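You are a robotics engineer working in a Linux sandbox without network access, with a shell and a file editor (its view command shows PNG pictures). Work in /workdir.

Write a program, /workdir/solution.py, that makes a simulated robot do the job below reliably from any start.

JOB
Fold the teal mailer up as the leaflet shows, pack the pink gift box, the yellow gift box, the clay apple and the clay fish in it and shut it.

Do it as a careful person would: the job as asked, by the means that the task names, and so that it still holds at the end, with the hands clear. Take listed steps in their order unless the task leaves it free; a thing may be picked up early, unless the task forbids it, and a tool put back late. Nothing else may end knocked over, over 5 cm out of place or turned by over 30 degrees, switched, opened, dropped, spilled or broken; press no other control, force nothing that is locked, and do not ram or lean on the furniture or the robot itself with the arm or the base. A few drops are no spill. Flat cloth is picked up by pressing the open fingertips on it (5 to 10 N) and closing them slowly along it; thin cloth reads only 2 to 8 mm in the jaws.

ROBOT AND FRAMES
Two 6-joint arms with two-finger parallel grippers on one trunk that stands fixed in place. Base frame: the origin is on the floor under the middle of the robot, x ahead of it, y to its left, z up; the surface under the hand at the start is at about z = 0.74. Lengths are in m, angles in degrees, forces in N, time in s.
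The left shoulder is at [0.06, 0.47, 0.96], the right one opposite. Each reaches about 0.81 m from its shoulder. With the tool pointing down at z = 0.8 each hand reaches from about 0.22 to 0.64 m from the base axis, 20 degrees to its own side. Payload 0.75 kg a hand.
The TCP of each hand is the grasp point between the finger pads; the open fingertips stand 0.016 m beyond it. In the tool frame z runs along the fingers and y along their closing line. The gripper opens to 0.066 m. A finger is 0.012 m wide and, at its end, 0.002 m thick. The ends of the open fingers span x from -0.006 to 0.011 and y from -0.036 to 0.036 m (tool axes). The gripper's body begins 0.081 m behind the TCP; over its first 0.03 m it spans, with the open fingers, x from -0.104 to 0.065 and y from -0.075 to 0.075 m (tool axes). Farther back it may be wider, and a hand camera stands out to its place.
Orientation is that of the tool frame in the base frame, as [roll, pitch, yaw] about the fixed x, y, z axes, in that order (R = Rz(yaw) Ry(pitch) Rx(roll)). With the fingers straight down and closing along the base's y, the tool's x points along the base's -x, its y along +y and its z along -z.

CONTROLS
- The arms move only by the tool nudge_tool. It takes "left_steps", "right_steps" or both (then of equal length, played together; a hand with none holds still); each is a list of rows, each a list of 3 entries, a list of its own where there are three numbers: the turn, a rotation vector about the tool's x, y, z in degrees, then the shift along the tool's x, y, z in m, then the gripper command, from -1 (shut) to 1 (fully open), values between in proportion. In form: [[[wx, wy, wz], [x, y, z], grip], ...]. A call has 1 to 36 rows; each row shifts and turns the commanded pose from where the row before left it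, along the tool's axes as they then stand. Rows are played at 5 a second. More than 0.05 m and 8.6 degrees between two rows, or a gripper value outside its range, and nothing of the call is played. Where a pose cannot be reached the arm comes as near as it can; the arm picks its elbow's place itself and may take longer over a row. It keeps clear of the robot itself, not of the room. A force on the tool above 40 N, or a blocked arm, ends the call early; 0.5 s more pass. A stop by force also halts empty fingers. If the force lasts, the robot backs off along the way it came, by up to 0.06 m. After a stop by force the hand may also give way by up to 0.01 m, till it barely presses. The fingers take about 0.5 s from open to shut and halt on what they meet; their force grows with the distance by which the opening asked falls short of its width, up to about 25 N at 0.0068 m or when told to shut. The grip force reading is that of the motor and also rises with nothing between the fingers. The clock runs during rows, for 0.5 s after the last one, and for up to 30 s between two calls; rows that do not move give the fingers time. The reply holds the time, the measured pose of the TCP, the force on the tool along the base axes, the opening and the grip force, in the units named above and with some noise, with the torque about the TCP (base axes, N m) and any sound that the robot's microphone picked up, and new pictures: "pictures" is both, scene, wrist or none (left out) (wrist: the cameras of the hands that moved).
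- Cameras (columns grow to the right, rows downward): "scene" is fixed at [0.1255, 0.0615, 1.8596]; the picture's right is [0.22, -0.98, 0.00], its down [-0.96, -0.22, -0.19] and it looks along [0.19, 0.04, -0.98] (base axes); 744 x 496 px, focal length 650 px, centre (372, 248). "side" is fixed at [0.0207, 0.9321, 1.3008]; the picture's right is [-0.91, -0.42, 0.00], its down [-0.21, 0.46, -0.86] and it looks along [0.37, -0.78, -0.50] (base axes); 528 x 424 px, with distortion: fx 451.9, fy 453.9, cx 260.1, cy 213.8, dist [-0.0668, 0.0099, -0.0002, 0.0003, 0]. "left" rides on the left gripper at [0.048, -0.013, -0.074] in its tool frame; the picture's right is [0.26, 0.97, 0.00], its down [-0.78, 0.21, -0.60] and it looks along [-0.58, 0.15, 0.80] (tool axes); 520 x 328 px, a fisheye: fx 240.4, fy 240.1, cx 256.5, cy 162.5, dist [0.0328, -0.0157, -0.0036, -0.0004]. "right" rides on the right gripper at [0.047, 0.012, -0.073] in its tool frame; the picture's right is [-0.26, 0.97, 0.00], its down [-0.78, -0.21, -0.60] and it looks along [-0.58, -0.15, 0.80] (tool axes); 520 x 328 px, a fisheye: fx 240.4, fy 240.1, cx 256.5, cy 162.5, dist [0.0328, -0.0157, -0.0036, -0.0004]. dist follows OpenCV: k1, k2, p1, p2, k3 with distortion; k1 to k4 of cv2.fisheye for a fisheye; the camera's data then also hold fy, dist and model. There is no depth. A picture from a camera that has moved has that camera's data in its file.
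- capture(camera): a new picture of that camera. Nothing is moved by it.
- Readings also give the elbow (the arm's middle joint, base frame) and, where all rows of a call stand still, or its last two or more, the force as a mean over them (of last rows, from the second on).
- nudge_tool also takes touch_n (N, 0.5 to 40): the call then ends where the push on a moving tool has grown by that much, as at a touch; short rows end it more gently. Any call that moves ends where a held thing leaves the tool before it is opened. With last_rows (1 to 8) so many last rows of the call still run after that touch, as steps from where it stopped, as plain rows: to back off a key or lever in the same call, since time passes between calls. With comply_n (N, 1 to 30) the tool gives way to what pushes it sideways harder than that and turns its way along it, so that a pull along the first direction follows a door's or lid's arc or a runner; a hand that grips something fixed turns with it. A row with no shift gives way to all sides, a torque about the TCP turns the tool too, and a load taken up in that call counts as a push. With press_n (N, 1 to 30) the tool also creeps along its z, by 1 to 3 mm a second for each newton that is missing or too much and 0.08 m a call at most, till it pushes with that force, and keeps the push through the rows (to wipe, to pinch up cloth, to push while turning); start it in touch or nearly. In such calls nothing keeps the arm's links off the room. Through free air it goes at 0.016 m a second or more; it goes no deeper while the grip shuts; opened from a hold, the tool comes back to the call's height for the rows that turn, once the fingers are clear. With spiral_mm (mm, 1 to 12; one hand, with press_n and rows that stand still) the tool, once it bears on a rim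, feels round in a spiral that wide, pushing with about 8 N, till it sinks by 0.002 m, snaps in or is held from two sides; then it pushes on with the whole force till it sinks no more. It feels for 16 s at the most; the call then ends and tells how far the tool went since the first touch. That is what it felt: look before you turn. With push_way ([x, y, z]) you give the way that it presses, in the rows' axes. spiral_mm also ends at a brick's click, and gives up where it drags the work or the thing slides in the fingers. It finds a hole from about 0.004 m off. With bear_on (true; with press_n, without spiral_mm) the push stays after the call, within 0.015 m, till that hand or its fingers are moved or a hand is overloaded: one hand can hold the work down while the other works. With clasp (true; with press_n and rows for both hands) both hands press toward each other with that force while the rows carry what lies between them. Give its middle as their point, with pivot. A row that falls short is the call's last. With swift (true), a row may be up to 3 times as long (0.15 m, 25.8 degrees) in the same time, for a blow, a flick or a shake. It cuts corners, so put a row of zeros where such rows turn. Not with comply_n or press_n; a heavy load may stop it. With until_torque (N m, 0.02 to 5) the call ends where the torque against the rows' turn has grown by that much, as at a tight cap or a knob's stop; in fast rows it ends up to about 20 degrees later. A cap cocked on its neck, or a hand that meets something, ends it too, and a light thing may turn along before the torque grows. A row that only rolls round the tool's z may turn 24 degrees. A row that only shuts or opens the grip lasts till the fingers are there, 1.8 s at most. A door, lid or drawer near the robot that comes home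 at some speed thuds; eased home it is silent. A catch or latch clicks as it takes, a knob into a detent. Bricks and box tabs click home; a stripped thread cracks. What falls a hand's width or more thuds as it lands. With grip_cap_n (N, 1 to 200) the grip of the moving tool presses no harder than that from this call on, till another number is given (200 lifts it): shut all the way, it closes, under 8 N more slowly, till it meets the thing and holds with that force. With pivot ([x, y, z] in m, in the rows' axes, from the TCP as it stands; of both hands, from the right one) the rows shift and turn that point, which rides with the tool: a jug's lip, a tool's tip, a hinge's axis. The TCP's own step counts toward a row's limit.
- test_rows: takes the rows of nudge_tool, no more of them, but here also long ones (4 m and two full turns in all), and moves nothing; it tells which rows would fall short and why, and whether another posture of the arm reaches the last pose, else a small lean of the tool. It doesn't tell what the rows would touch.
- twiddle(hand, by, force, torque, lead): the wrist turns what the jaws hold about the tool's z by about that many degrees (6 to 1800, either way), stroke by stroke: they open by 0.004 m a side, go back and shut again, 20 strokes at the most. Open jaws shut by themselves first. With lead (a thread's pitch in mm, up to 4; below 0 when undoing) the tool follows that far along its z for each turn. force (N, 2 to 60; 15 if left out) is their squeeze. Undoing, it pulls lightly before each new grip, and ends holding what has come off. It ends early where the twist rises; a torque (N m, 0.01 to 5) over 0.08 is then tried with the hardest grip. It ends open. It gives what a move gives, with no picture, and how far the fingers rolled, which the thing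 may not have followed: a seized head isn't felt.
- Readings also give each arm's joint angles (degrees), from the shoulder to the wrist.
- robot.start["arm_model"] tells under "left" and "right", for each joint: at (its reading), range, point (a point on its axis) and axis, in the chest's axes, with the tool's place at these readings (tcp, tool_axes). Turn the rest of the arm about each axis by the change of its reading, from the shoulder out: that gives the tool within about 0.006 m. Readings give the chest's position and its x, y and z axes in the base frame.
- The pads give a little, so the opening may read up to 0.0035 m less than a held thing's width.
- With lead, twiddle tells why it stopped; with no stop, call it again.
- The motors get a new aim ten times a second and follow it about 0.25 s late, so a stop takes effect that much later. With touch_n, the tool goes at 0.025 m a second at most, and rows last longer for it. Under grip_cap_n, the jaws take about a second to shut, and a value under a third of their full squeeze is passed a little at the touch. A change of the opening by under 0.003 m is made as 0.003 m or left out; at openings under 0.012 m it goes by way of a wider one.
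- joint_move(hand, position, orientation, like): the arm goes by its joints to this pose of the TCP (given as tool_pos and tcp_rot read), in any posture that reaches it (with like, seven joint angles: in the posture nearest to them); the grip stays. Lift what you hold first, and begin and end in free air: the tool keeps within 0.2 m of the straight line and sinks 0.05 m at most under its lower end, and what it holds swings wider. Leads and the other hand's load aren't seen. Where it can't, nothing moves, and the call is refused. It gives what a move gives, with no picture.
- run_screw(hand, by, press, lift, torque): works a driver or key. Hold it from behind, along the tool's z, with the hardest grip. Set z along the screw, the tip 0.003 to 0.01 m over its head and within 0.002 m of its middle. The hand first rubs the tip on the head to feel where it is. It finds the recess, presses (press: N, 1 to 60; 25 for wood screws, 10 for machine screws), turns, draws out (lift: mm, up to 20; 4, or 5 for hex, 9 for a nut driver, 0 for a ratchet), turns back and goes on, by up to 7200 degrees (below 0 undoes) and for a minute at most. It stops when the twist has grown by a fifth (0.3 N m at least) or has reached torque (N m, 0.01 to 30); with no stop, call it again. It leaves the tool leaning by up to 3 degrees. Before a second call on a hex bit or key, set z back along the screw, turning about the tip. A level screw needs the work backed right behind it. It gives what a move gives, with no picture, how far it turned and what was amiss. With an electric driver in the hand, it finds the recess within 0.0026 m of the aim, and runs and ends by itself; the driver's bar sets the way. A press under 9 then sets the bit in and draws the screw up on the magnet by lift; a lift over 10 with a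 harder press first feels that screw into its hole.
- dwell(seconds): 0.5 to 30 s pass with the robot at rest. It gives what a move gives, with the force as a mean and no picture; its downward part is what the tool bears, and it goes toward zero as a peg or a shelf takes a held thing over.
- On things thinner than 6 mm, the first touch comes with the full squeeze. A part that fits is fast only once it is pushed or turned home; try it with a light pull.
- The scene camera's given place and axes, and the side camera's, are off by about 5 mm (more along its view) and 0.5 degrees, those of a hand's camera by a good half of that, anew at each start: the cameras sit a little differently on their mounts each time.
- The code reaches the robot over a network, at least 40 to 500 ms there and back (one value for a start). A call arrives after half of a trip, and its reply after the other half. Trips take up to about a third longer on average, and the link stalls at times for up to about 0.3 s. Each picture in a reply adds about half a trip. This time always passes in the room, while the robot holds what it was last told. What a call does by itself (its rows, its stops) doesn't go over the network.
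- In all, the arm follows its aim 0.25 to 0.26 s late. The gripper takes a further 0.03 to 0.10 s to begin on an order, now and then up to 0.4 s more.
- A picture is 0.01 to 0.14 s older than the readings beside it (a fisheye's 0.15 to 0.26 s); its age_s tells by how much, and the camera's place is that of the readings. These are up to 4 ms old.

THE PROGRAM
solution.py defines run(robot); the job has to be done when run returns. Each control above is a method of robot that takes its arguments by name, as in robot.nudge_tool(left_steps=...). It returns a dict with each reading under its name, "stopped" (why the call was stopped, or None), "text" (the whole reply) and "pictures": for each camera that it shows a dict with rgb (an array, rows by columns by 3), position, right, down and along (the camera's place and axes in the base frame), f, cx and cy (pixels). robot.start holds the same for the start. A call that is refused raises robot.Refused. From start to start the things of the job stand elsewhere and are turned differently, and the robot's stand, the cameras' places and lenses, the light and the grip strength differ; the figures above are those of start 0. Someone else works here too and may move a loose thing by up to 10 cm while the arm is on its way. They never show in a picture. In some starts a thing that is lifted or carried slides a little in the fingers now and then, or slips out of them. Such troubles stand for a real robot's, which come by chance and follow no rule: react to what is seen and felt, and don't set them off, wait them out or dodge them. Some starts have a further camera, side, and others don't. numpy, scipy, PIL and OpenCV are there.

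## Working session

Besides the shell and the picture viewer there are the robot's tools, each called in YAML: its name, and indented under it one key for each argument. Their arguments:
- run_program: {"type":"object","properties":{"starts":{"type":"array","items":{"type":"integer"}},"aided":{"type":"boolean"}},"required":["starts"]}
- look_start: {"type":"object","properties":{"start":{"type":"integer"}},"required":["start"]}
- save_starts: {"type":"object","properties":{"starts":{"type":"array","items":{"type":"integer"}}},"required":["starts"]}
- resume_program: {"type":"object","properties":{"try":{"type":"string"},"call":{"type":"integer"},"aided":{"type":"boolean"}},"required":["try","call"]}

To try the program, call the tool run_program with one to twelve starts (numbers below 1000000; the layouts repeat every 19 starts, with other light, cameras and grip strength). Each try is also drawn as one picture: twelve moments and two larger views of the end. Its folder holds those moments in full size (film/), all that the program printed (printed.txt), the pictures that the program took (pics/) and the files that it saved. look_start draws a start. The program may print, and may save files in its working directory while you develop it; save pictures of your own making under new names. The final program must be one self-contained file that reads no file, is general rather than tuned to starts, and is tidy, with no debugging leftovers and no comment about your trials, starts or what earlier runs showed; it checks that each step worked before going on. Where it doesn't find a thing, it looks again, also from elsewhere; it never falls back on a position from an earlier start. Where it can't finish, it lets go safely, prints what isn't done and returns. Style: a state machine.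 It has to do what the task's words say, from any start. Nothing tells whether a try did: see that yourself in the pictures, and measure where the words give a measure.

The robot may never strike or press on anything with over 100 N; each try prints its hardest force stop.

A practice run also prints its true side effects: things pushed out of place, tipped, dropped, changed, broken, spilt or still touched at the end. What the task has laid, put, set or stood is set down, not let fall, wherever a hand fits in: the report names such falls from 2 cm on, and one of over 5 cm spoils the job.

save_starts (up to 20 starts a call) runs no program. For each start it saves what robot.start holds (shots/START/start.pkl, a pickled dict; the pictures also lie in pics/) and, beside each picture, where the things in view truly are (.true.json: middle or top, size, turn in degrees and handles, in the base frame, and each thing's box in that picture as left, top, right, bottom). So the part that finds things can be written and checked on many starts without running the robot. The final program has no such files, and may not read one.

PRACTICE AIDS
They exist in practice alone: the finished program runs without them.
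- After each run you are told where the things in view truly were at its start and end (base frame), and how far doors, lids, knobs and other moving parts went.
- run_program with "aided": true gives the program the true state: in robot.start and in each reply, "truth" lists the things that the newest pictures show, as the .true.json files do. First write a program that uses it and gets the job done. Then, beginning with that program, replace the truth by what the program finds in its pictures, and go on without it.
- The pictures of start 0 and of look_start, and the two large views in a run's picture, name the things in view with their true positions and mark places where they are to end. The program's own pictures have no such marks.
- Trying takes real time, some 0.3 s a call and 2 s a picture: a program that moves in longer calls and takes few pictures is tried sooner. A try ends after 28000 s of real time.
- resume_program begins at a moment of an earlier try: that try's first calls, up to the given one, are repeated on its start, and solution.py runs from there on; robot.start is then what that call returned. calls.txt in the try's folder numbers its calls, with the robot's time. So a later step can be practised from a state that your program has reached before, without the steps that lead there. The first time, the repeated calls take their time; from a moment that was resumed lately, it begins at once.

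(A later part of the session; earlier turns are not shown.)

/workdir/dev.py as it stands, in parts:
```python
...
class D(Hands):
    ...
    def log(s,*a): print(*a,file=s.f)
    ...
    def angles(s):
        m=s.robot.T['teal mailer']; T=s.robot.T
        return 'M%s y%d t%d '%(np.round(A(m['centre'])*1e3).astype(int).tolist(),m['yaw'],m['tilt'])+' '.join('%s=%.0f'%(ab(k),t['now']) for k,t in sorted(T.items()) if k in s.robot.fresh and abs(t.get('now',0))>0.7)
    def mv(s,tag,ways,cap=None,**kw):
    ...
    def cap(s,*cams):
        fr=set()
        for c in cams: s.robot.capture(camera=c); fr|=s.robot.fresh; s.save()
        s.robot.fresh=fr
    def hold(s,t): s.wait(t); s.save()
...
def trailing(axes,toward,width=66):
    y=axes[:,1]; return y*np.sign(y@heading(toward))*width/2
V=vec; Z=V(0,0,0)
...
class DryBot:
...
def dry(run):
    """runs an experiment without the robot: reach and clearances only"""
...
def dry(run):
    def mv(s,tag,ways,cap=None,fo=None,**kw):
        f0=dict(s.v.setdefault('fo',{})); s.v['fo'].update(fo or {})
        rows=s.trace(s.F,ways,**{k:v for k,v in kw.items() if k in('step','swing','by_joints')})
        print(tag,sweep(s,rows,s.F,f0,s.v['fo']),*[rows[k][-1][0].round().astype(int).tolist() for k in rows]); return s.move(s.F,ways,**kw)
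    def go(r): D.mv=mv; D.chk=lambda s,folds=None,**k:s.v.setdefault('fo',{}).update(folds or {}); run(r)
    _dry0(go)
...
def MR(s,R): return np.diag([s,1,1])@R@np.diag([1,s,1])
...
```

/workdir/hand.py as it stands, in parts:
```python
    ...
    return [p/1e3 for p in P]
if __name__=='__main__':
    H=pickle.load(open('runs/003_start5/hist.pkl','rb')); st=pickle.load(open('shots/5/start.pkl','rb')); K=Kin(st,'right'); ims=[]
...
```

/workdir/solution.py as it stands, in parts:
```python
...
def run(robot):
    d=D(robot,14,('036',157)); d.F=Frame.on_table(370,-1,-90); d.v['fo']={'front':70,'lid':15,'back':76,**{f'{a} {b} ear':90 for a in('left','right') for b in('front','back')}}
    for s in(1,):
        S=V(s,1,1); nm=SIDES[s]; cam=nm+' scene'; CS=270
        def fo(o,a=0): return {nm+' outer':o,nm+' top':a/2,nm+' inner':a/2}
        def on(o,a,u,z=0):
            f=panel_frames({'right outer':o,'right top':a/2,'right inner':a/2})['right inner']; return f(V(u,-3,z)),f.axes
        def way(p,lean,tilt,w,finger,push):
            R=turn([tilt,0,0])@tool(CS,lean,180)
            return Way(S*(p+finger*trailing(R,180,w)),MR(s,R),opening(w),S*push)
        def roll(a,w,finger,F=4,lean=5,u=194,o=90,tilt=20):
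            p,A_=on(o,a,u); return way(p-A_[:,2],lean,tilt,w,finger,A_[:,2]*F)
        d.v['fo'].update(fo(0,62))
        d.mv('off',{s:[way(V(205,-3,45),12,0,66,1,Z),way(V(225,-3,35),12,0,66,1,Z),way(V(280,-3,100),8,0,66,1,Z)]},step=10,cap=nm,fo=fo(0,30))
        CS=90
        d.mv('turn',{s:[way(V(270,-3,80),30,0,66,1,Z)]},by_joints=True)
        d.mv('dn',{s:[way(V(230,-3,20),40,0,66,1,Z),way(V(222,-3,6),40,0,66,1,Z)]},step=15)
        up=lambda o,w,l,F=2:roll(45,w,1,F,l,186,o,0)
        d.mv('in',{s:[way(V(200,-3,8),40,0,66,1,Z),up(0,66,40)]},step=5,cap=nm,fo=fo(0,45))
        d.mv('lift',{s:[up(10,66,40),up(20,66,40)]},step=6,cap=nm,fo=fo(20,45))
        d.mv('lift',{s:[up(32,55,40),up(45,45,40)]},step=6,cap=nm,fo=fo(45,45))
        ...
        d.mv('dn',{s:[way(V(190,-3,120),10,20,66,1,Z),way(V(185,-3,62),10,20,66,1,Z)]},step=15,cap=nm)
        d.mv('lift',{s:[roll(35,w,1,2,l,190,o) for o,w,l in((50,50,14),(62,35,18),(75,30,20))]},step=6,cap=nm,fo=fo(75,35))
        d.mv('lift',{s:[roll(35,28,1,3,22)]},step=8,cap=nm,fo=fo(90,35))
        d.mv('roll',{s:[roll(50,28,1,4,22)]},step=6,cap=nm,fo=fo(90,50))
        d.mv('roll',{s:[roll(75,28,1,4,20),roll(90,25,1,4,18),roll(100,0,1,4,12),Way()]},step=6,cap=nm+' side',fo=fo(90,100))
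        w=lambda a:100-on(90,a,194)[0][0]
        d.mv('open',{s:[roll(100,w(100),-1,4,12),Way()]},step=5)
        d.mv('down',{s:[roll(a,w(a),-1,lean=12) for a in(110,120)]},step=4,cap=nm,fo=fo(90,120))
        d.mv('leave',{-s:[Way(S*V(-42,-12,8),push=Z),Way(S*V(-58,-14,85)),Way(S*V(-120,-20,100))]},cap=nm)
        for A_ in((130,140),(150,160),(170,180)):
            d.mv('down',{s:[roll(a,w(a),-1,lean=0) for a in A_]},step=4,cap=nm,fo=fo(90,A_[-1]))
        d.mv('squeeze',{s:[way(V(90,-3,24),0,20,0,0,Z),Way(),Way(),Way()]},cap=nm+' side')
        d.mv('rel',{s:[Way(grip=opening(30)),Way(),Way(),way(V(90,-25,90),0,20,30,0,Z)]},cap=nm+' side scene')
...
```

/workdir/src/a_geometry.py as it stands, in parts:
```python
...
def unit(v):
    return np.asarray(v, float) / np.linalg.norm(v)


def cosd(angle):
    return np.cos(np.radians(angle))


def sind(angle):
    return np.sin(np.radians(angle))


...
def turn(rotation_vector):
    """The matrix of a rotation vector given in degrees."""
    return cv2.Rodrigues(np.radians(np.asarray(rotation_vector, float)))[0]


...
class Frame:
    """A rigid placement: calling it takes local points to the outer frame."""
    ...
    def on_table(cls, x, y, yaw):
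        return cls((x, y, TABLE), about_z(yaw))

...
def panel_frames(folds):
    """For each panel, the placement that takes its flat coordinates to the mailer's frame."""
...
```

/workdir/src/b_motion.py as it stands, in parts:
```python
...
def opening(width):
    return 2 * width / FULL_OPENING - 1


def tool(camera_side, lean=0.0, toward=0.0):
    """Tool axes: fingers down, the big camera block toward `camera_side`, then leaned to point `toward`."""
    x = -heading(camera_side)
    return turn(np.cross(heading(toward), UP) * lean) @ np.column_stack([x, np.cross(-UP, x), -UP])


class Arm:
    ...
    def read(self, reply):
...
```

resume_program:
  try: "036_start14"
  call: 157
  aided: true

```text
start 14: the program ran to its end; ended at 444 s after 44 calls; force stops 0; side effects: mailer right inner is still touched; picture: runs/037_start14/film.png
truly, at the start (base frame, m): teal mailer middle [0.339, 0.064, 0.741], turned -83.0 degrees; pink gift box middle [0.525, -0.199, 0.749], turned 72.0 degrees; teal mailer inside top [0.343, 0.064, 0.743], turned -83.0 degrees; yellow gift box middle [0.371, -0.387, 0.749], turned -4.0 degrees; clay apple middle [0.308, 0.327, 0.749], turned -77.0 degrees; clay fish middle [0.536, 0.374, 0.75], turned 1.0 degrees; teal mailer left back ear middle [0.413, 0.189, 0.741], turned to 0.0 degrees (shut 90.0, open 0.0); teal mailer left inner wall middle [0.318, 0.251, 0.741], turned to 0.0 degrees (shut 90.0, open 0.0); teal mailer left wall top middle [0.321, 0.219, 0.741], turned to 0.0 degrees (shut 90.0, open 0.0); teal mailer left outer wall middle [0.325, 0.186, 0.741], turned to -0.0 degrees (shut 90.0, open 0.0); teal mailer left lid wing middle [0.503, 0.187, 0.741], turned to 0.0 degrees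 (shut 90.0, open 0.0); teal mailer right front ear middle [0.266, -0.062, 0.741], turned to -0.0 degrees (shut 90.0, open 0.0); teal mailer right outer wall middle [0.353, -0.059, 0.741], turned to -0.0 degrees (shut 90.0, open 0.0); teal mailer right wall top middle [0.357, -0.091, 0.741], turned to 0.0 degrees (shut 90.0, open 0.0); teal mailer back wall middle [0.427, 0.074, 0.741], turned to -0.0 degrees (shut 90.0, open 0.0); teal mailer right inner wall middle [0.36, -0.123, 0.741], turned to 0.0 degrees (shut 90.0, open 0.0)
truly, at the end (base frame, m): teal mailer middle [0.366, -0.027, 0.741], turned -91.0 degrees; pink gift box middle [0.527, -0.182, 0.749], turned 73.0 degrees; teal mailer inside top [0.37, -0.027, 0.743], turned -91.0 degrees; yellow gift box middle [0.371, -0.387, 0.749], turned -4.0 degrees; clay apple middle [0.308, 0.327, 0.749], turned -77.0 degrees; clay fish middle [0.536, 0.374, 0.75], turned 1.0 degrees; teal mailer right inner wall middle [0.364, -0.123, 0.816], turned to 71.1 degrees (shut 90.0, open 0.0); teal mailer right wall top middle [0.364, -0.147, 0.798], turned to 14.4 degrees (shut 90.0, open 0.0); teal mailer right front ear middle [0.323, -0.117, 0.776], turned to 87.5 degrees (shut 90.0, open 0.0); teal mailer right outer wall middle [0.364, -0.133, 0.768], turned to 63.8 degrees (shut 90.0, open 0.0); teal mailer right back ear middle [0.404, -0.117, 0.774], turned to 91.2 degrees (shut 90.0, open 0.0); teal mailer right lid wing middle [0.43, -0.132, 0.858], turned to 1.4 degrees (shut 90.0, open 0.0); teal mailer left lid wing middle [0.434, 0.076, 0.858], turned to 0.0 degrees (shut 90.0, open 0.0); teal mailer left front ear middle [0.326, 0.064, 0.776], turned to 89.0 degrees (shut 90.0, open 0.0); teal mailer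 front wall middle [0.299, -0.026, 0.77], turned to 74.4 degrees (shut 90.0, open 0.0); teal mailer lid middle [0.433, -0.028, 0.857], turned to 16.3 degrees (shut 90.0, open 0.0)
truly, parts that move: teal mailer left back ear turns from 90 (shut) to 0 (open) degrees: 0 at the start, 0 to 91.3 on the way, 91.3 at the end; teal mailer left inner wall turns from 90 (shut) to 0 (open) degrees: 0 at the start, 0 to 0 on the way, -0 at the end; teal mailer left wall top turns from 90 (shut) to 0 (open) degrees: 0 at the start, 0 to 0.5 on the way, 0.5 at the end; teal mailer left outer wall turns from 90 (shut) to 0 (open) degrees: -0 at the start, -0 to 0.1 on the way, 0.1 at the end; teal mailer left lid wing turns from 90 (shut) to 0 (open) degrees: 0 at the start, 0 to 0 on the way, 0 at the end; teal mailer right front ear turns from 90 (shut) to 0 (open) degrees: -0 at the start, -0 to 97 on the way, 87.5 at the end; teal mailer right outer wall turns from 90 (shut) to 0 (open) degrees: -0 at the start, -0.1 to 91.7 on the way, 63.8 at the end; teal mailer right wall top turns from 90 (shut) to 0 (open) degrees: 0 at the start, 0 to 28.3 on the way, 14.4 at the end
```

```bash
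cd /workdir; ./lg "" 220 | grep -v '^      R' | sed 's/l[bf]e=[0-9]* //g'; ./pv right 4 0.7
```

```text
/workdir/runs/037_start14
158 off R[246,-2,106] e[-1,1,2] F[-1,2,0] w65 | M[371,0,741] y-90 t0 K=75 F=70 L=16 ri=28  
160 turn R[240,-3,96] e[-1,0,-1] F[-1,1,-3] w65  
161 dn R[196,-2,27] e[-1,1,0] F[0,1,-2] w65  
162 in R[152,-2,45] e[-3,1,3] F[-1,2,-1] w65 | M[371,0,741] y-90 t0 K=75 F=70 rbe=94 rfe=88 ri=33 ro=4 rt=12  
164 lift R[140,-5,71] e[-2,-2,0] F[0,1,-3] w66 | M[371,0,741] y-90 t0 F=70 rbe=94 rfe=88 ri=36 ro=21 rt=14 rw=1  
166 lift R[123,-4,91] e[0,-1,0] F[3,-2,-2] w45 | M[371,0,741] y-90 t0 F=70 rbe=94 rfe=88 ri=39 ro=43 rt=15 rw=1  
168 lift R[83,-3,106] e[0,0,1] F[1,-1,0] w41 | M[371,0,741] y-90 t0 F=70 rbe=94 rfe=88 ri=45 ro=68 rt=18 rw=1  
170 back R[238,-3,112] e[-1,0,1] F[0,0,0] w66 | M[371,0,741] y-90 t0 K=75 F=70 L=16 ri=29 rt=10  
172 turn R[216,-5,139] e[-1,0,4] F[-2,2,0] w66  
173 dn R[151,-5,67] e[-2,0,0] F[1,-1,-3] w66 | M[371,0,741] y-90 t0 K=75 F=70 rbe=94 rfe=88 ri=29 ro=32 rt=10  
175 lift R[85,-7,100] e[-1,-2,0] F[2,-1,-1] w29 | M[371,0,741] y-90 t0 F=70 rbe=94 rfe=88 ri=38 ro=70 rt=14 rw=1  
177 lift R[59,-7,101] e[-1,-2,-2] F[4,-2,-2] w29 | M[371,0,741] y-90 t0 K=75 F=70 rfe=88 ri=38 ro=84 rt=14 rw=1  
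179 roll R[51,-7,95] e[-1,-2,-1] F[4,-1,0] w29 | M[371,0,741] y-90 t0 K=75 F=70 rbe=94 rfe=88 ri=44 ro=87 rt=17  
181 roll R[55,-5,58] e[2,-2,-4] F[-3,0,0] w0 | M[371,0,741] y-90 t0 K=75 F=70 rbe=94 rfe=89 ri=86 ro=88 rt=22  
184 open R[58,-8,71] e[-18,-7,14] F[-10,1,9] w45  
185 down R[55,-8,69] e[-23,-7,25] F[-1,-6,22] w44 | M[371,-1,741] y-89 t0 K=75 F=71 rbe=94 rfe=92 ri=93 ro=86 rt=16  
187 leave L[-118,-19,101] e[2,1,1] F[5,4,-1] w0 | M[371,-1,741] y-89 t0 F=71 rbe=94 rfe=88 ri=96 ro=85 rt=16 rw=1  
189 down R[61,-6,63] e[-20,-3,25] F[0,-6,21] w36 | M[371,-1,744] y-89 t1 F=72 rbe=93 rfe=88 ri=99 ro=85 rt=16 rw=1  
191 down R[58,-6,60] e[-28,-3,31] F[-11,-2,24] w28 | M[371,-1,741] y-89 t0 K=78 F=73 rbe=101 rfe=96 ri=104 ro=91 rt=12 rw=1  
193 down R[68,-5,55] e[-24,-2,29] F[-4,-5,20] w14 | M[371,-1,741] y-89 t0 F=73 rbe=92 rfe=89 ri=111 ro=89 rt=21 rw=1  
195 squeeze R[75,3,52] e[-15,6,28] F[-1,-2,24] w0 | M[380,-4,741] y-90 t0 K=78 F=74 rbe=96 rfe=94 ri=104 ro=92 rt=28 rw=1  
198 rel R[91,-21,90] e[1,4,0] F[-5,2,0] w30 | M[366,-27,741] y-91 t0 F=74 L=16 rbe=91 rfe=88 ri=71 ro=64 rt=14 rw=1  
```

View /workdir/view/right.png

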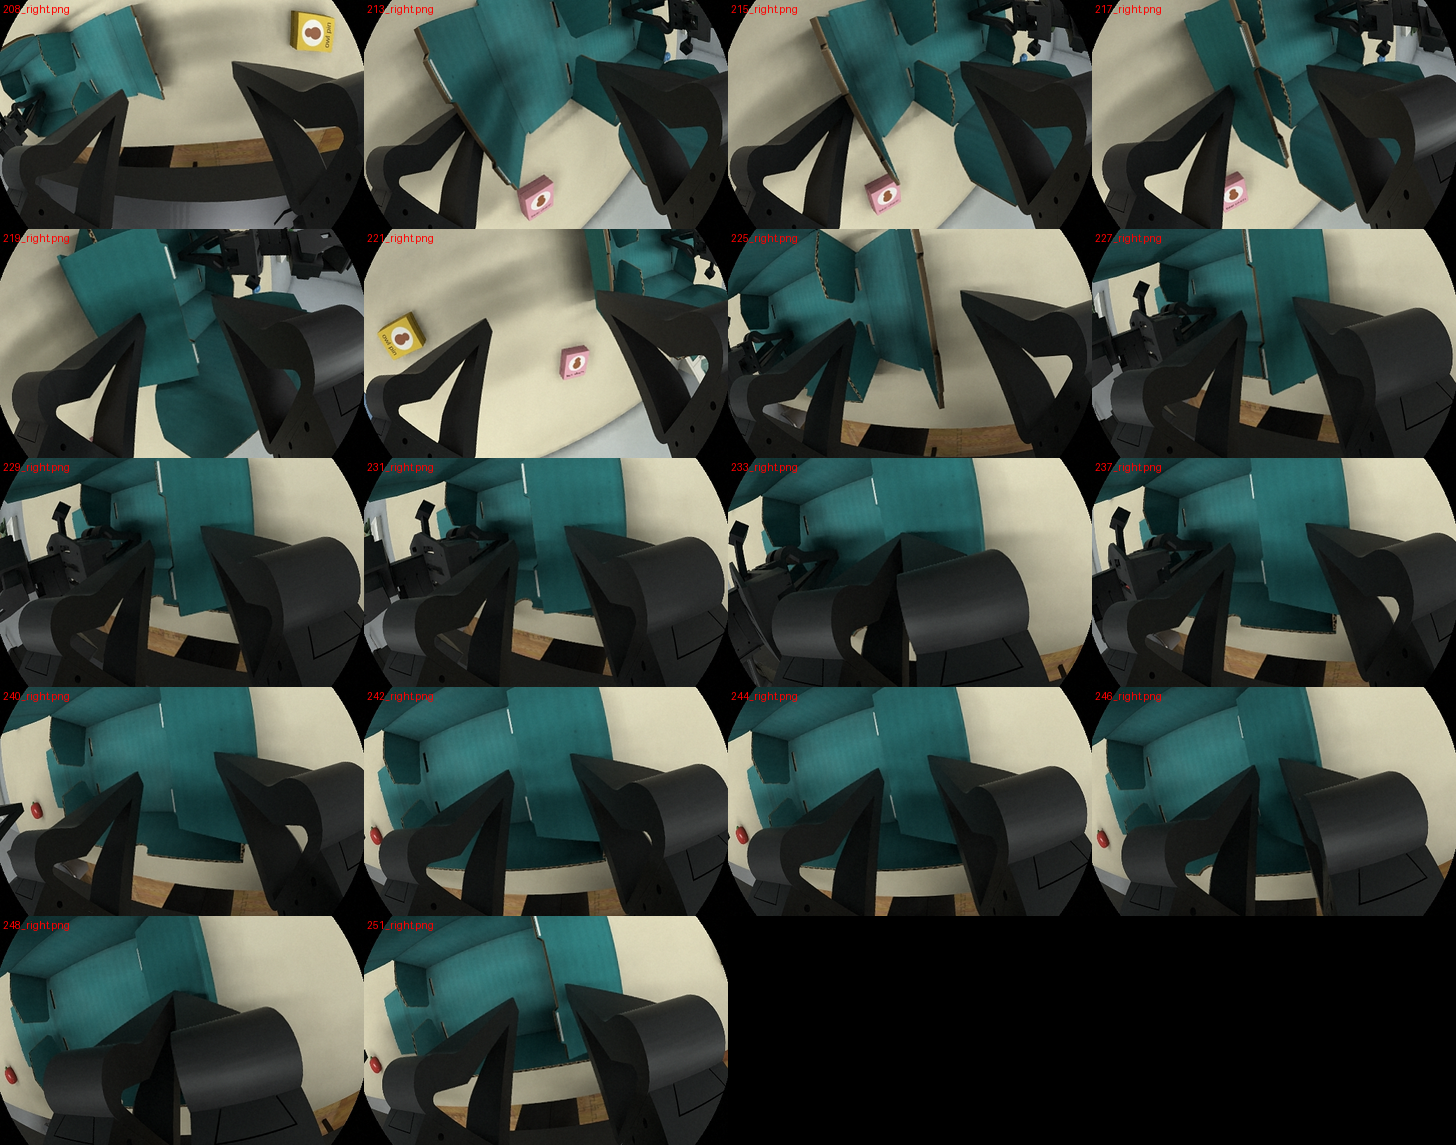

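```bash
cd /workdir; python3 - <<'E'
s=open('solution.py').read()
s=s.replace("('036',157)","('037',171)")
a=s.index("        d.v['fo'].update(fo(0,62))"); b=s.index("        d.mv('leave'")
s=s[:a]+'''        d.v['fo'].update(fo(32,39))
        d.mv('turn',{s:[way(V(200,-3,130),18,20,55,-1,Z)]},by_joints=True)
        d.mv('dn',{s:[way(V(190,-3,68),18,20,55,-1,Z)]},step=15)
        d.mv('lift',{s:[roll(45,55,-1,2,18,194,o) for o in(40,55,70)]},step=6,cap=nm,fo=fo(70,45))
        d.mv('lift',{s:[roll(55,55,-1,3,18)]},step=8,cap=nm,fo=fo(90,55))
        w=lambda a:102-on(90,a,194)[0][0]
        d.mv('roll',{s:[roll(75,55,-1,4,16),roll(90,54,-1,4,12),roll(100,w(100),-1,4,10)]},step=6,cap=nm,fo=fo(90,100))
        d.mv('down',{s:[roll(a,w(a),-1,lean=8) for a in(110,120)]},step=4,cap=nm,fo=fo(90,120))
'''+s[b:]
s=s.replace("p-A_[:,2],lean","p-A_[:,2]+V(2,0,0)*(finger<0)*(a<110),lean")
open('solution.py','w').write(s)
E
python3 solution.py 2>&1| sed 's/[LR].fin[+-]1\/B:-[01]@[0-9]*//g' | cut -c1-150 | tail -22
```

```text
turn  [31] [37, 3, 130, 9, 21, -154]
dn  [6] [38, 14, 131, 16, 9, -160]
lift  [19] [49, 17, 117, -7, 20, -128]
lift R.fin-1/ri:-1@3 [6] [53, 22, 110, -11, 22, -121]
roll R.fin-1/ri:-0@6 [7] [56, 29, 102, -21, 31, -109]
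down R.fin-1/ri:-0@0 [5] [57, 31, 101, -23, 32, -106]
leave R.rail/hand:6@1 [8] [47, 22, 101, 11, 48, -140]
down  [5] [59, 35, 95, -26, 43, -103]
down  [5] [59, 35, 96, -27, 41, -102]
down  [3] [59, 35, 98, -27, 40, -102]
squeeze R.fin-1/ri:-5@3 R.fin+1/ro:-5@1 [5] [59, 36, 97, -27, 40, -101]
rel R.fin-1/ri:-5@0 R.fin+1/ro:-5@0 [7] [61, 26, 99, -24, 48, -104]
```

resume_program:
  try: "037_start14"
  call: 171
  aided: true

```text
start 14: the program ran to its end; ended at 438 s after 25 calls; force stops 0; side effects: mailer right side is still touched; mailer right inner is still touched; picture: runs/038_start14/film.png
truly, at the start (base frame, m): teal mailer middle [0.339, 0.064, 0.741], turned -83.0 degrees; pink gift box middle [0.525, -0.199, 0.749], turned 72.0 degrees; teal mailer inside top [0.343, 0.064, 0.743], turned -83.0 degrees; yellow gift box middle [0.371, -0.387, 0.749], turned -4.0 degrees; clay apple middle [0.308, 0.327, 0.749], turned -77.0 degrees; clay fish middle [0.536, 0.374, 0.75], turned 1.0 degrees; teal mailer left back ear middle [0.413, 0.189, 0.741], turned to 0.0 degrees (shut 90.0, open 0.0); teal mailer left inner wall middle [0.318, 0.251, 0.741], turned to 0.0 degrees (shut 90.0, open 0.0); teal mailer left wall top middle [0.321, 0.219, 0.741], turned to 0.0 degrees (shut 90.0, open 0.0); teal mailer left outer wall middle [0.325, 0.186, 0.741], turned to -0.0 degrees (shut 90.0, open 0.0); teal mailer left lid wing middle [0.503, 0.187, 0.741], turned to 0.0 degrees (shut 90.0, open 0.0); teal mailer right front ear middle [0.266, -0.062, 0.741], turned to -0.0 degrees (shut 90.0, open 0.0); teal mailer right outer wall middle [0.353, -0.059, 0.741], turned to -0.0 degrees (shut 90.0, open 0.0); teal mailer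 right wall top middle [0.357, -0.091, 0.741], turned to 0.0 degrees (shut 90.0, open 0.0); teal mailer back wall middle [0.427, 0.074, 0.741], turned to -0.0 degrees (shut 90.0, open 0.0); teal mailer right inner wall middle [0.36, -0.123, 0.741], turned to 0.0 degrees (shut 90.0, open 0.0)
truly, at the end (base frame, m): teal mailer middle [0.348, -0.018, 0.772], turned -91.0 degrees; pink gift box middle [0.527, -0.182, 0.749], turned 73.0 degrees; teal mailer inside top [0.352, -0.018, 0.773], turned -91.0 degrees; yellow gift box middle [0.371, -0.387, 0.749], turned -4.0 degrees; clay apple middle [0.308, 0.327, 0.749], turned -77.0 degrees; clay fish middle [0.536, 0.374, 0.75], turned 1.0 degrees; teal mailer right wall top middle [0.347, -0.097, 0.852], turned to 19.2 degrees (shut 90.0, open 0.0); teal mailer right inner wall middle [0.347, -0.076, 0.832], turned to 109.2 degrees (shut 90.0, open 0.0); teal mailer right outer wall middle [0.347, -0.104, 0.82], turned to 89.3 degrees (shut 90.0, open 0.0); teal mailer right front ear middle [0.305, -0.099, 0.824], turned to 89.3 degrees (shut 90.0, open 0.0); teal mailer right back ear middle [0.388, -0.1, 0.823], turned to 90.1 degrees (shut 90.0, open 0.0); teal mailer left lid wing middle [0.421, 0.106, 0.864], turned to 0.0 degrees (shut 90.0, open 0.0); teal mailer left front ear middle [0.306, 0.077, 0.787], turned to 89.1 degrees (shut 90.0, open 0.0); teal mailer left back ear middle [0.389, 0.076, 0.787], turned to 91.1 degrees (shut 90.0, open 0.0); teal mailer right lid wing middle [0.418, -0.097, 0.906], turned to 1.4 degrees (shut 90.0, open 0.0); teal mailer front wall middle [0.28, -0.012, 0.799], turned to 73.1 degrees (shut 90.0, open 0.0)
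truly, parts that move: teal mailer left back ear turns from 90 (shut) to 0 (open) degrees: 0 at the start, 0 to 91.3 on the way, 91.1 at the end; teal mailer left inner wall turns from 90 (shut) to 0 (open) degrees: 0 at the start, 0 to 0 on the way, -0 at the end; teal mailer left wall top turns from 90 (shut) to 0 (open) degrees: 0 at the start, 0 to 0.5 on the way, 0.5 at the end; teal mailer left outer wall turns from 90 (shut) to 0 (open) degrees: -0 at the start, -0 to -0 on the way, 0 at the end; teal mailer left lid wing turns from 90 (shut) to 0 (open) degrees: 0 at the start, 0 to 0 on the way, 0 at the end; teal mailer right front ear turns from 90 (shut) to 0 (open) degrees: -0 at the start, -0 to 94.8 on the way, 89.3 at the end; teal mailer right outer wall turns from 90 (shut) to 0 (open) degrees: -0 at the start, -0.1 to 91.3 on the way, 89.3 at the end; teal mailer right wall top turns from 90 (shut) to 0 (open) degrees: 0 at the start, 0 to 25 on the way, 19.2 at the end
```

```bash
cd /workdir; ./lg "" 220 | grep -v '^      R' | sed 's/l[bf]e=[0-9]* //g'; ./pv right 4 0.7 "" 1
```

```text
/workdir/runs/038_start14
172 turn R[224,2,126] e[-2,2,4] F[-2,2,-1] w54  
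173 dn R[214,1,60] e[-2,1,0] F[-2,3,-2] w54  
174 lift R[129,-2,87] e[0,-2,-2] F[4,-1,-3] w54 | M[371,0,741] y-90 t0 F=70 rbe=94 rfe=88 ri=38 ro=68 rt=14 rw=1  
176 lift R[93,-2,79] e[2,-2,-2] F[3,-1,-1] w54 | M[371,0,741] y-90 t0 F=70 rbe=94 rfe=88 ri=46 ro=87 rt=18 rw=1  
178 roll R[82,-3,53] e[3,-2,-4] F[1,0,1] w49 | M[371,0,741] y-90 t0 K=75 F=70 rbe=94 rfe=95 ri=84 ro=91 rt=24  
180 down R[81,-1,45] e[3,1,-1] F[2,-2,3] w47 | M[371,0,741] y-90 t0 K=75 F=70 rbe=94 rfe=91 ri=100 ro=90 rt=22  
182 leave L[-119,-18,101] e[1,2,1] F[2,1,-1] w0 | M[371,0,741] y-90 t0 F=70 rbe=94 rfe=90 ri=99 ro=90 rt=22 rw=1  
184 down R[80,1,43] e[-2,4,6] F[-2,1,6] w40 | M[372,-4,741] y-89 t0 F=71 rbe=92 rfe=91 ri=105 ro=90 rt=20 rw=1  
186 down R[82,1,42] e[-5,4,13] F[2,-5,14] w37 | M[372,-4,741] y-89 t0 F=71 rbe=91 rfe=89 ri=111 ro=90 rt=17 rw=1  
188 down R[82,1,43] e[-10,4,17] F[-4,-3,15] w35 | M[372,-4,741] y-89 t0 F=72 rbe=91 rfe=89 ri=112 ro=90 rt=17 rw=1  
190 squeeze R[82,1,42] e[-8,4,18] F[8,-7,19] w33 | M[372,-4,741] y-89 t0 F=72 rbe=92 rfe=92 ri=113 ro=91 rt=18 rw=1  
193 rel R[89,-26,92] e[-1,-1,2] F[-4,2,-2] w31 | M[348,-18,772] y-91 t12 F=73 rbe=90 rfe=89 ri=109 ro=89 rt=19 rw=1  
```

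View /workdir/view/right.png

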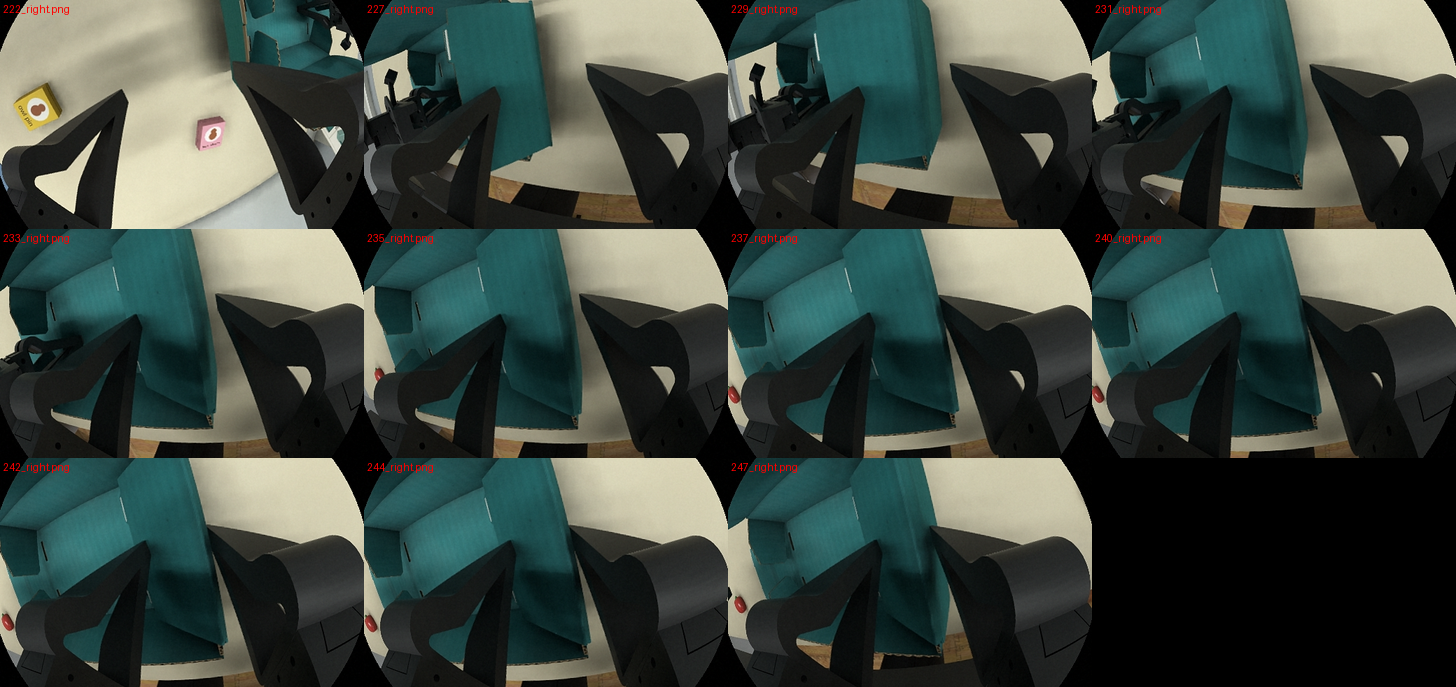

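```bash
cd /workdir
cat > solution.py <<'E'
import sys; sys.path.insert(0,'/workdir')
from dev import *
def run(robot):
    d=D(robot,14,('035',155)); d.F=Frame.on_table(370,-1,-90); d.v['fo']={'front':70,'lid':15,'back':76,**{f'{a} {b} ear':90 for a in('left','right') for b in('front','back')}}
    for s in(1,):
        S=V(s,1,1); nm=SIDES[s]; cam=nm+' scene'; CS=270
        def fo(o,t,i): return {nm+' outer':o,nm+' top':t,nm+' inner':i}
        def on(o,t,i,dd):
            f=panel_frames({'right outer':o,'right top':t,'right inner':i})['right inner']; return f(V(INNER_HINGE+dd,-3,0)),f.axes
        def way(p,lean,tilt,w,finger,push=Z):
            R=turn([tilt,0,0])@tool(CS,lean,180)
            return Way(S*(p+finger*trailing(R,180,w)),MR(s,R),opening(w),S*push)
        def edge(t,F,back=0):
            p,A_=on(0,t,17,57+back); return way(p-UP*1,8,0,66,1,-unit(p-V(OUTER_HINGE,-3,0))*F)
        d.v['fo'].update(fo(0,23,18))
        d.mv('more',{s:[edge(30,8),edge(40,7)]},step=3,cap=nm,fo=fo(0,40,17))
        d.mv('off',{s:[edge(25,3),edge(12,0,6),way(V(235,-3,30),8,0,66,1),way(V(280,-3,100),8,0,66,1)]},step=10,cap=nm,fo=fo(0,15,4))
        CS=90
        d.mv('turn',{s:[way(V(270,-3,80),30,0,66,1)]},by_joints=True)
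        d.mv('dn',{s:[way(V(230,-3,20),40,0,66,1),way(V(222,-3,2),40,0,66,1)]},step=15)
        def up(o,w,l,F=2,dd=22):
            p,A_=on(o,22,10,dd); return way(p-A_[:,2],l,0,w,1,A_[:,2]*F)
        d.mv('in',{s:[way(V(195,-3,3),40,0,66,1),up(8,66,40,2,28)]},step=5,cap=nm,fo=fo(8,22,10))
        d.mv('lift',{s:[up(20,66,40),up(32,66,40)]},step=6,cap=nm,fo=fo(32,22,10))
        d.mv('lift',{s:[up(45,55,40),up(60,50,45),up(75,50,50)]},step=6,cap=nm,fo=fo(75,22,10))
        d.mv('back',{s:[up(50,50,45,0),up(25,66,40,0),way(V(230,-3,60),35,0,66,1),way(V(270,-3,100),20,0,66,1)]},step=12,cap=nm,fo=fo(40,15,4))
        CS=270
        def roll(o,t,i,dd,F,lean,w=None):
            p,A_=on(o,t,i,dd); return way(p-A_[:,2]+V(1,0,0),lean,20,w or 101-p[0],-1,A_[:,2]*F)
        d.mv('turn',{s:[way(V(210,-3,130),15,20,45,-1)]},by_joints=True)
        d.mv('dn',{s:[way(V(200,-3,80),15,20,45,-1),way(V(180,-3,62),15,20,45,-1)]},step=15)
        d.mv('lift',{s:[roll(o,20,10,18,2,18,45) for o in(55,70)]},step=6,cap=nm,fo=fo(70,20,10))
        d.mv('lift',{s:[roll(90,25,15,16,6,18,40)]},step=5,cap=nm,fo=fo(90,25,15))
        d.mv('roll',{s:[roll(90,45,17,15,8,16,36)]},step=3,cap=nm,fo=fo(90,45,17))
        d.mv('roll',{s:[roll(90,65,17,15,9,12,34)]},step=3,cap=nm,fo=fo(90,65,17))
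        d.mv('roll',{s:[roll(90,85,17,15,12,8,32)]},step=3,cap=nm,fo=fo(90,85,17))
        d.mv('down',{s:[roll(90,90,30,17,12,5)]},step=3,cap=nm,fo=fo(90,90,30))
        d.mv('down',{s:[roll(90,90,50,24,9,0)]},step=3,cap=nm,fo=fo(90,90,50))
        d.mv('leave',{-s:[Way(S*V(-42,-12,8),push=Z),Way(S*V(-58,-14,85)),Way(S*V(-120,-20,100))]})
        d.mv('down',{s:[roll(90,90,68,38,5,0)]},step=4,cap=nm,fo=fo(90,90,68))
        d.mv('down',{s:[roll(90,90,80,40,3,0)]},step=4,cap=nm,fo=fo(90,90,80))
        d.mv('squeeze',{s:[way(V(90,-3,22),0,20,0,0),Way(),Way(),Way()]},cap=nm+' side')
        d.mv('rel',{s:[Way(grip=opening(50)),Way(),Way(),way(V(90,-25,90),0,20,50,0)]},cap=nm+' side scene')
if __name__=='__main__': dry(run)
E
python3 solution.py 2>&1| sed 's/[LR].fin[+-]1\/B:-[01]@[0-9]*//g' | cut -c1-150 | tail -22
```

```text
more  [8] [43, 26, 104, 8, 45, -143]
off  [17] [32, 12, 115, 9, 49, -154]
turn  [28] [21, 13, 124, 45, 41, -13]
dn  [8] [23, 29, 123, 77, 37, -45]
in R.fin-1/ri:-4@12 [13] [29, 26, 119, 73, 36, -33]
lift R.fin-1/ri:-4@0 [8] [32, 23, 117, 67, 36, -22]
lift R.fin-1/ri:-0@3 [12] [35, 24, 114, 81, 40, -31]
back R.fin+1/ri:-6@7 [19] [27, 11, 119, 26, 45, 9]
turn  [30] [38, 2, 129, 0, 24, -145]
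dn  [7] [42, 16, 128, -8, 12, -133]
lift R.fin-1/ri:-0@12 [13] [48, 18, 118, -8, 17, -128]
lift R.fin-1/ri:-1@6 [8] [52, 22, 112, -11, 20, -122]
roll R.fin-1/ri:-0@0 [4] [53, 24, 110, -15, 22, -117]
roll R.fin-1/ri:-1@2 [4] [55, 26, 106, -19, 28, -111]
roll R.fin-1/ri:-1@0 [4] [57, 28, 103, -22, 33, -108]
down R.fin-1/ri:-1@1 [3] [58, 30, 100, -24, 37, -106]
down R.fin-1/ri:-1@4 R.rail/hand:2@4 R.rail2/hand:4@4 [5] [59, 34, 96, -26, 43, -103]
leave R.rail/hand:-1@1 R.fin-1/ri:-1@0 R.rail2/hand:0@1 [8] [47, 22, 101, 11, 48, -140]
down R.fin-1/ri:-1@3 [6] [59, 36, 96, -27, 41, -102]
down R.fin-1/ri:-1@0 [3] [59, 36, 97, -27, 40, -101]
squeeze R.fin-1/ri:-7@4 R.fin+1/ro:-5@1 [5] [59, 36, 97, -27, 40, -101]
rel R.fin-1/ri:-7@0 R.fin+1/ro:-5@0 [7] [61, 26, 99, -24, 48, -104]
```

```bash
cd /workdir; python3 - <<'E'
L=open('solution.py').read().split('\n')
i=[k for k,l in enumerate(L) if "'leave'" in l][0]; L[i-1],L[i]=L[i],L[i-1]
open('solution.py','w').write('\n'.join(L).replace("up(50,50,45,0),up(25,66,40,0),way(V(230,-3,60),35,0,66,1)","up(55,66,45,0),up(32,66,45,0),way(V(230,-3,60),45,0,66,1)"))
E
```

```text
(no output)
```

resume_program:
  try: "035_start14"
  call: 155
  aided: true

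```text
start 14: the program ran to its end; ended at 439 s after 42 calls; force stops 3, the hardest at 44 N; side effects: mailer right inner is still touched; picture: runs/039_start14/film.png
truly, at the start (base frame, m): teal mailer middle [0.339, 0.064, 0.741], turned -83.0 degrees; pink gift box middle [0.525, -0.199, 0.749], turned 72.0 degrees; teal mailer inside top [0.343, 0.064, 0.743], turned -83.0 degrees; yellow gift box middle [0.371, -0.387, 0.749], turned -4.0 degrees; clay apple middle [0.308, 0.327, 0.749], turned -77.0 degrees; clay fish middle [0.536, 0.374, 0.75], turned 1.0 degrees; teal mailer left back ear middle [0.413, 0.189, 0.741], turned to 0.0 degrees (shut 90.0, open 0.0); teal mailer left inner wall middle [0.318, 0.251, 0.741], turned to 0.0 degrees (shut 90.0, open 0.0); teal mailer left wall top middle [0.321, 0.219, 0.741], turned to 0.0 degrees (shut 90.0, open 0.0); teal mailer left outer wall middle [0.325, 0.186, 0.741], turned to -0.0 degrees (shut 90.0, open 0.0); teal mailer left lid wing middle [0.503, 0.187, 0.741], turned to 0.0 degrees (shut 90.0, open 0.0); teal mailer right front ear middle [0.266, -0.062, 0.741], turned to -0.0 degrees (shut 90.0, open 0.0); teal mailer right outer wall middle [0.353, -0.059, 0.741], turned to -0.0 degrees (shut 90.0, open 0.0); teal mailer right wall top middle [0.357, -0.091, 0.741], turned to 0.0 degrees (shut 90.0, open 0.0); teal mailer back wall middle [0.427, 0.074, 0.741], turned to -0.0 degrees (shut 90.0, open 0.0); teal mailer right inner wall middle [0.36, -0.123, 0.741], turned to 0.0 degrees (shut 90.0, open 0.0)
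truly, at the end (base frame, m): teal mailer middle [0.373, 0.028, 0.741], turned -96.0 degrees; pink gift box middle [0.527, -0.182, 0.749], turned 73.0 degrees; teal mailer inside top [0.377, 0.028, 0.743], turned -96.0 degrees; yellow gift box middle [0.371, -0.387, 0.749], turned -4.0 degrees; clay apple middle [0.308, 0.327, 0.749], turned -77.0 degrees; clay fish middle [0.536, 0.374, 0.75], turned 1.0 degrees; teal mailer right inner wall middle [0.364, -0.063, 0.824], turned to 36.2 degrees (shut 90.0, open 0.0); teal mailer right wall top middle [0.362, -0.084, 0.801], turned to 28.3 degrees (shut 90.0, open 0.0); teal mailer right front ear middle [0.321, -0.058, 0.776], turned to 88.9 degrees (shut 90.0, open 0.0); teal mailer right outer wall middle [0.363, -0.075, 0.769], turned to 70.1 degrees (shut 90.0, open 0.0); teal mailer left front ear middle [0.339, 0.122, 0.776], turned to 88.9 degrees (shut 90.0, open 0.0); teal mailer right back ear middle [0.407, -0.064, 0.776], turned to 94.2 degrees (shut 90.0, open 0.0); teal mailer right lid wing middle [0.44, -0.083, 0.856], turned to 1.4 degrees (shut 90.0, open 0.0); teal mailer left back ear middle [0.424, 0.113, 0.776], turned to 90.9 degrees (shut 90.0, open 0.0); teal mailer left lid wing middle [0.461, 0.124, 0.856], turned to 0.0 degrees (shut 90.0, open 0.0); teal mailer left outer wall middle [0.384, 0.151, 0.742], turned to 0.0 degrees (shut 90.0, open 0.0)
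truly, parts that move: teal mailer left back ear turns from 90 (shut) to 0 (open) degrees: 0 at the start, 0 to 91.3 on the way, 90.9 at the end; teal mailer left inner wall turns from 90 (shut) to 0 (open) degrees: 0 at the start, 0 to 0 on the way, -0 at the end; teal mailer left wall top turns from 90 (shut) to 0 (open) degrees: 0 at the start, 0 to 0.5 on the way, 0.5 at the end; teal mailer left outer wall turns from 90 (shut) to 0 (open) degrees: -0 at the start, -0 to -0 on the way, 0 at the end; teal mailer left lid wing turns from 90 (shut) to 0 (open) degrees: 0 at the start, 0 to 0 on the way, 0 at the end; teal mailer right front ear turns from 90 (shut) to 0 (open) degrees: -0 at the start, -0 to 112.4 on the way, 88.9 at the end; teal mailer right outer wall turns from 90 (shut) to 0 (open) degrees: -0 at the start, -0 to 97.2 on the way, 70.1 at the end; teal mailer right wall top turns from 90 (shut) to 0 (open) degrees: 0 at the start, 0 to 48.1 on the way, 28.3 at the end
```

```bash
cd /workdir; ./lg "" 220 | grep -v '^      R' | sed 's/l[bf]e=[0-9]* //g'; ./pv right 5 0.55 "" 2
```

```text
/workdir/runs/039_start14
156 more R[155,-4,58] e[-3,-1,2] F[2,2,7] w66 | M[370,-1,741] y-90 t0 K=75 F=70 rbe=94 rfe=88 ri=40 rt=23  
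158 off R[245,-3,106] e[-2,0,2] F[0,-2,-1] w65 | M[370,-1,741] y-90 t0 K=75 F=70 L=16 ri=17  
160 turn R[239,-3,97] e[-3,0,0] F[-1,2,-3] w65  
161 dn R[195,-2,24] e[-1,1,0] F[0,-1,0] w65  
162 in R[153,-2,53] e[-2,1,3] F[2,-1,-1] w66 | M[370,-1,741] y-90 t0 K=75 F=70 rbe=94 rfe=88 ri=24 ro=9 rt=16  
164 lift R[134,-3,79] e[0,0,1] F[3,0,0] w66 | M[370,-1,741] y-90 t0 F=70 rbe=94 rfe=88 ri=32 ro=26 rt=21 rw=1  
166 lift R[87,-3,107] e[-1,0,1] F[1,0,-1] w50 | M[370,-1,741] y-90 t0 F=70 rbe=94 rfe=88 ri=24 ro=74 rt=16 rw=1  
168 back R[239,-3,112] e[0,0,1] F[0,1,-1] w66 | M[370,-1,741] y-90 t0 K=75 F=70 L=16 ri=18 rt=10  
170 turn R[230,1,128] e[-1,2,4] F[-2,0,0] w45  
171 dn R[202,-1,56] e[0,0,0] F[1,-2,-2] w45  
172 lift R[134,-1,75] e[-1,0,0] F[2,-1,-3] w45 | M[370,-1,741] y-90 t0 F=70 rbe=94 rfe=88 ri=22 ro=72 rt=14 rw=1  
174 lift R[101,-3,74] e[-1,-2,-1] F[2,0,0] w41 | M[370,-1,741] y-90 t0 F=70 rbe=107 rfe=102 ri=23 ro=94 rt=17 rw=1  
176 roll R[92,-4,69] e[-3,-2,-1] F[3,0,4] w35 | M[370,-1,741] y-90 t0 F=70 rbe=111 rfe=104 ri=36 ro=95 rt=28 rw=1  
178 roll R[88,-4,63] e[-2,-3,-2] F[1,-1,5] w33 | M[370,-1,741] y-90 t0 F=70 rbe=109 rfe=107 ri=41 ro=94 rt=48 rw=1  
180 roll R[86,-5,61] e[-2,-2,3] F[3,-6,17] w33 | M[370,-1,741] y-90 t0 F=71 rbe=120 rfe=110 ri=56 ro=97 rt=42 rw=1  
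182 down R[85,-4,61] e[-2,-2,9] F[4,-8,22] w29 | M[370,-1,741] y-90 t0 F=72 rbe=121 rfe=112 ri=57 ro=97 rt=42 rw=1  
184 leave L[-118,-20,100] e[2,0,0] F[4,2,-1] w0  
185 down R[83,3,62] e[-3,6,19] F[6,-8,25] w32 | M[379,2,741] y-90 t0 F=72 rbe=121 rfe=112 ri=58 ro=97 rt=41 rw=1  
187 down R[79,10,63] e[0,0,0] F[2,-1,5] w29 | M[385,5,741] y-89 t0 F=72 rbe=120 rfe=111 ri=56 ro=97 rt=42 rw=1 ['stopped in row 6 (right hand): the force on the tool passed its limit at 40 N (the readings a
189 down R[74,11,62] e[0,0,0] F[4,-2,4] w25 | M[385,6,741] y-89 t0 F=72 rbe=120 rfe=112 ri=56 ro=97 rt=41 rw=1 ['stopped in row 12 (right hand): the force on the tool passed its limit at 44 N (the readings 
191 squeeze R[68,13,67] e[0,0,0] F[4,-2,5] w1 | M[386,12,741] y-89 t0 F=72 rbe=115 rfe=112 ri=34 ro=96 rt=45 rw=1 ['stopped in row 4 (right hand): the force on the tool passed its limit at 40 N (the reading
194 rel R[91,-26,86] e[1,-1,-4] F[2,-1,-2] w50 | M[373,28,741] y-95 t0 rbe=94 rfe=89 ri=36 ro=70 rt=28 rw=1  
```

View /workdir/view/right.png

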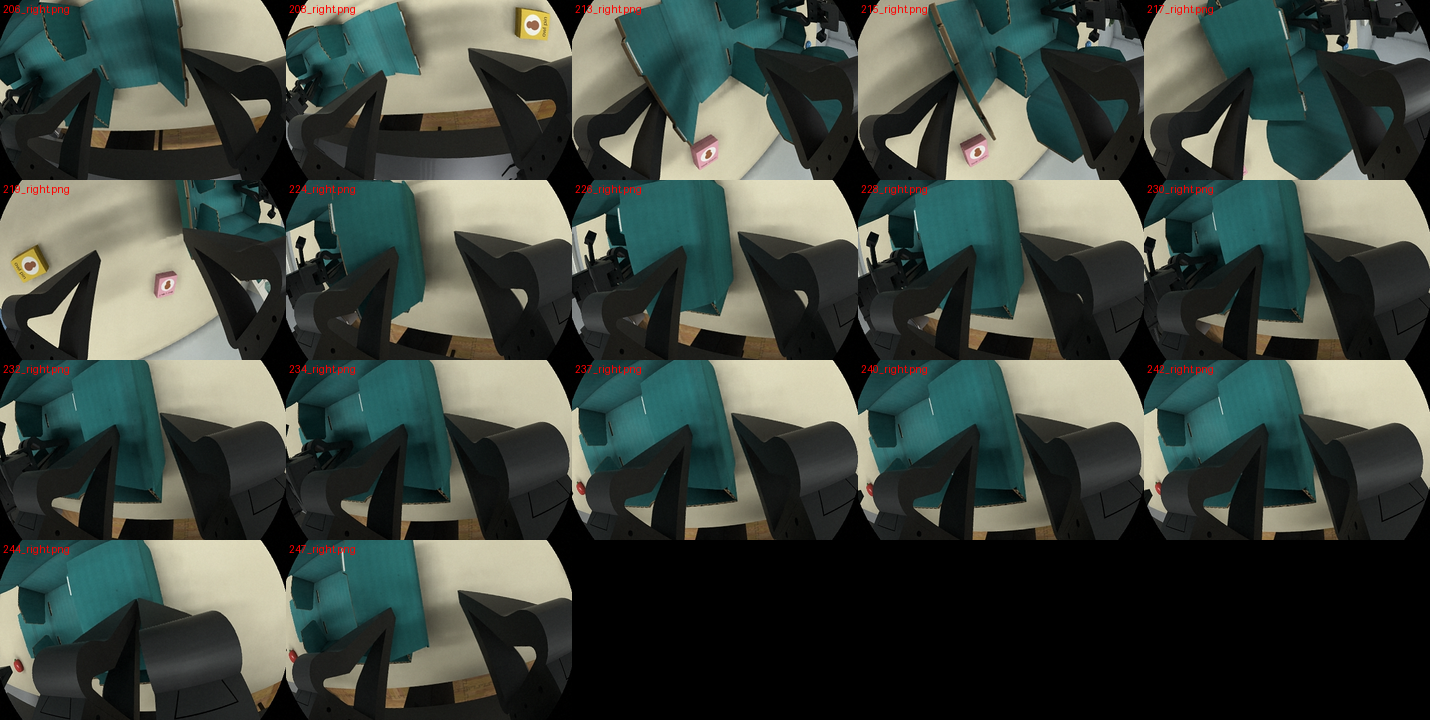

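```bash
cd /workdir
cat > solution.py <<'E'
import sys; sys.path.insert(0,'/workdir')
from dev import *
def run(robot):
    d=D(robot,14,('028',27)); d.re(); W=26; d.v['fo']={'front':83}
    R2=turn([10,0,0])@tool(180,35,180); f=lambda v,z:V(24,v,z)+trailing(R2,90,W)
    arc=lambda a,F=5,r=44:Way(f(-59-r*cosd(a)-2*sind(a),1.5+r*sind(a)-2*cosd(a)+4),push=F*V(0,sind(a),cosd(a)))
    d.mv('dn',{1:[arc(60,0)]},step=12)
    for top,F,t in((148,5,0),(148,5,10),(148,5,10),(148,5,30),(152,9,10)):
        d.mv('over',{1:[arc(a,F) for a in(75,90,105,120,135,top)]},step=12,cap='right')
        if t: d.hold(t)
        d.mv('back %d'%t,{1:[arc(a,0) for a in(135,120,105,90,75)]},step=12,cap='right')
    d.hold(20); d.cap('right'); d.log(d.angles())
if __name__=='__main__': dry(run)
E
```

```text
(no output)
```

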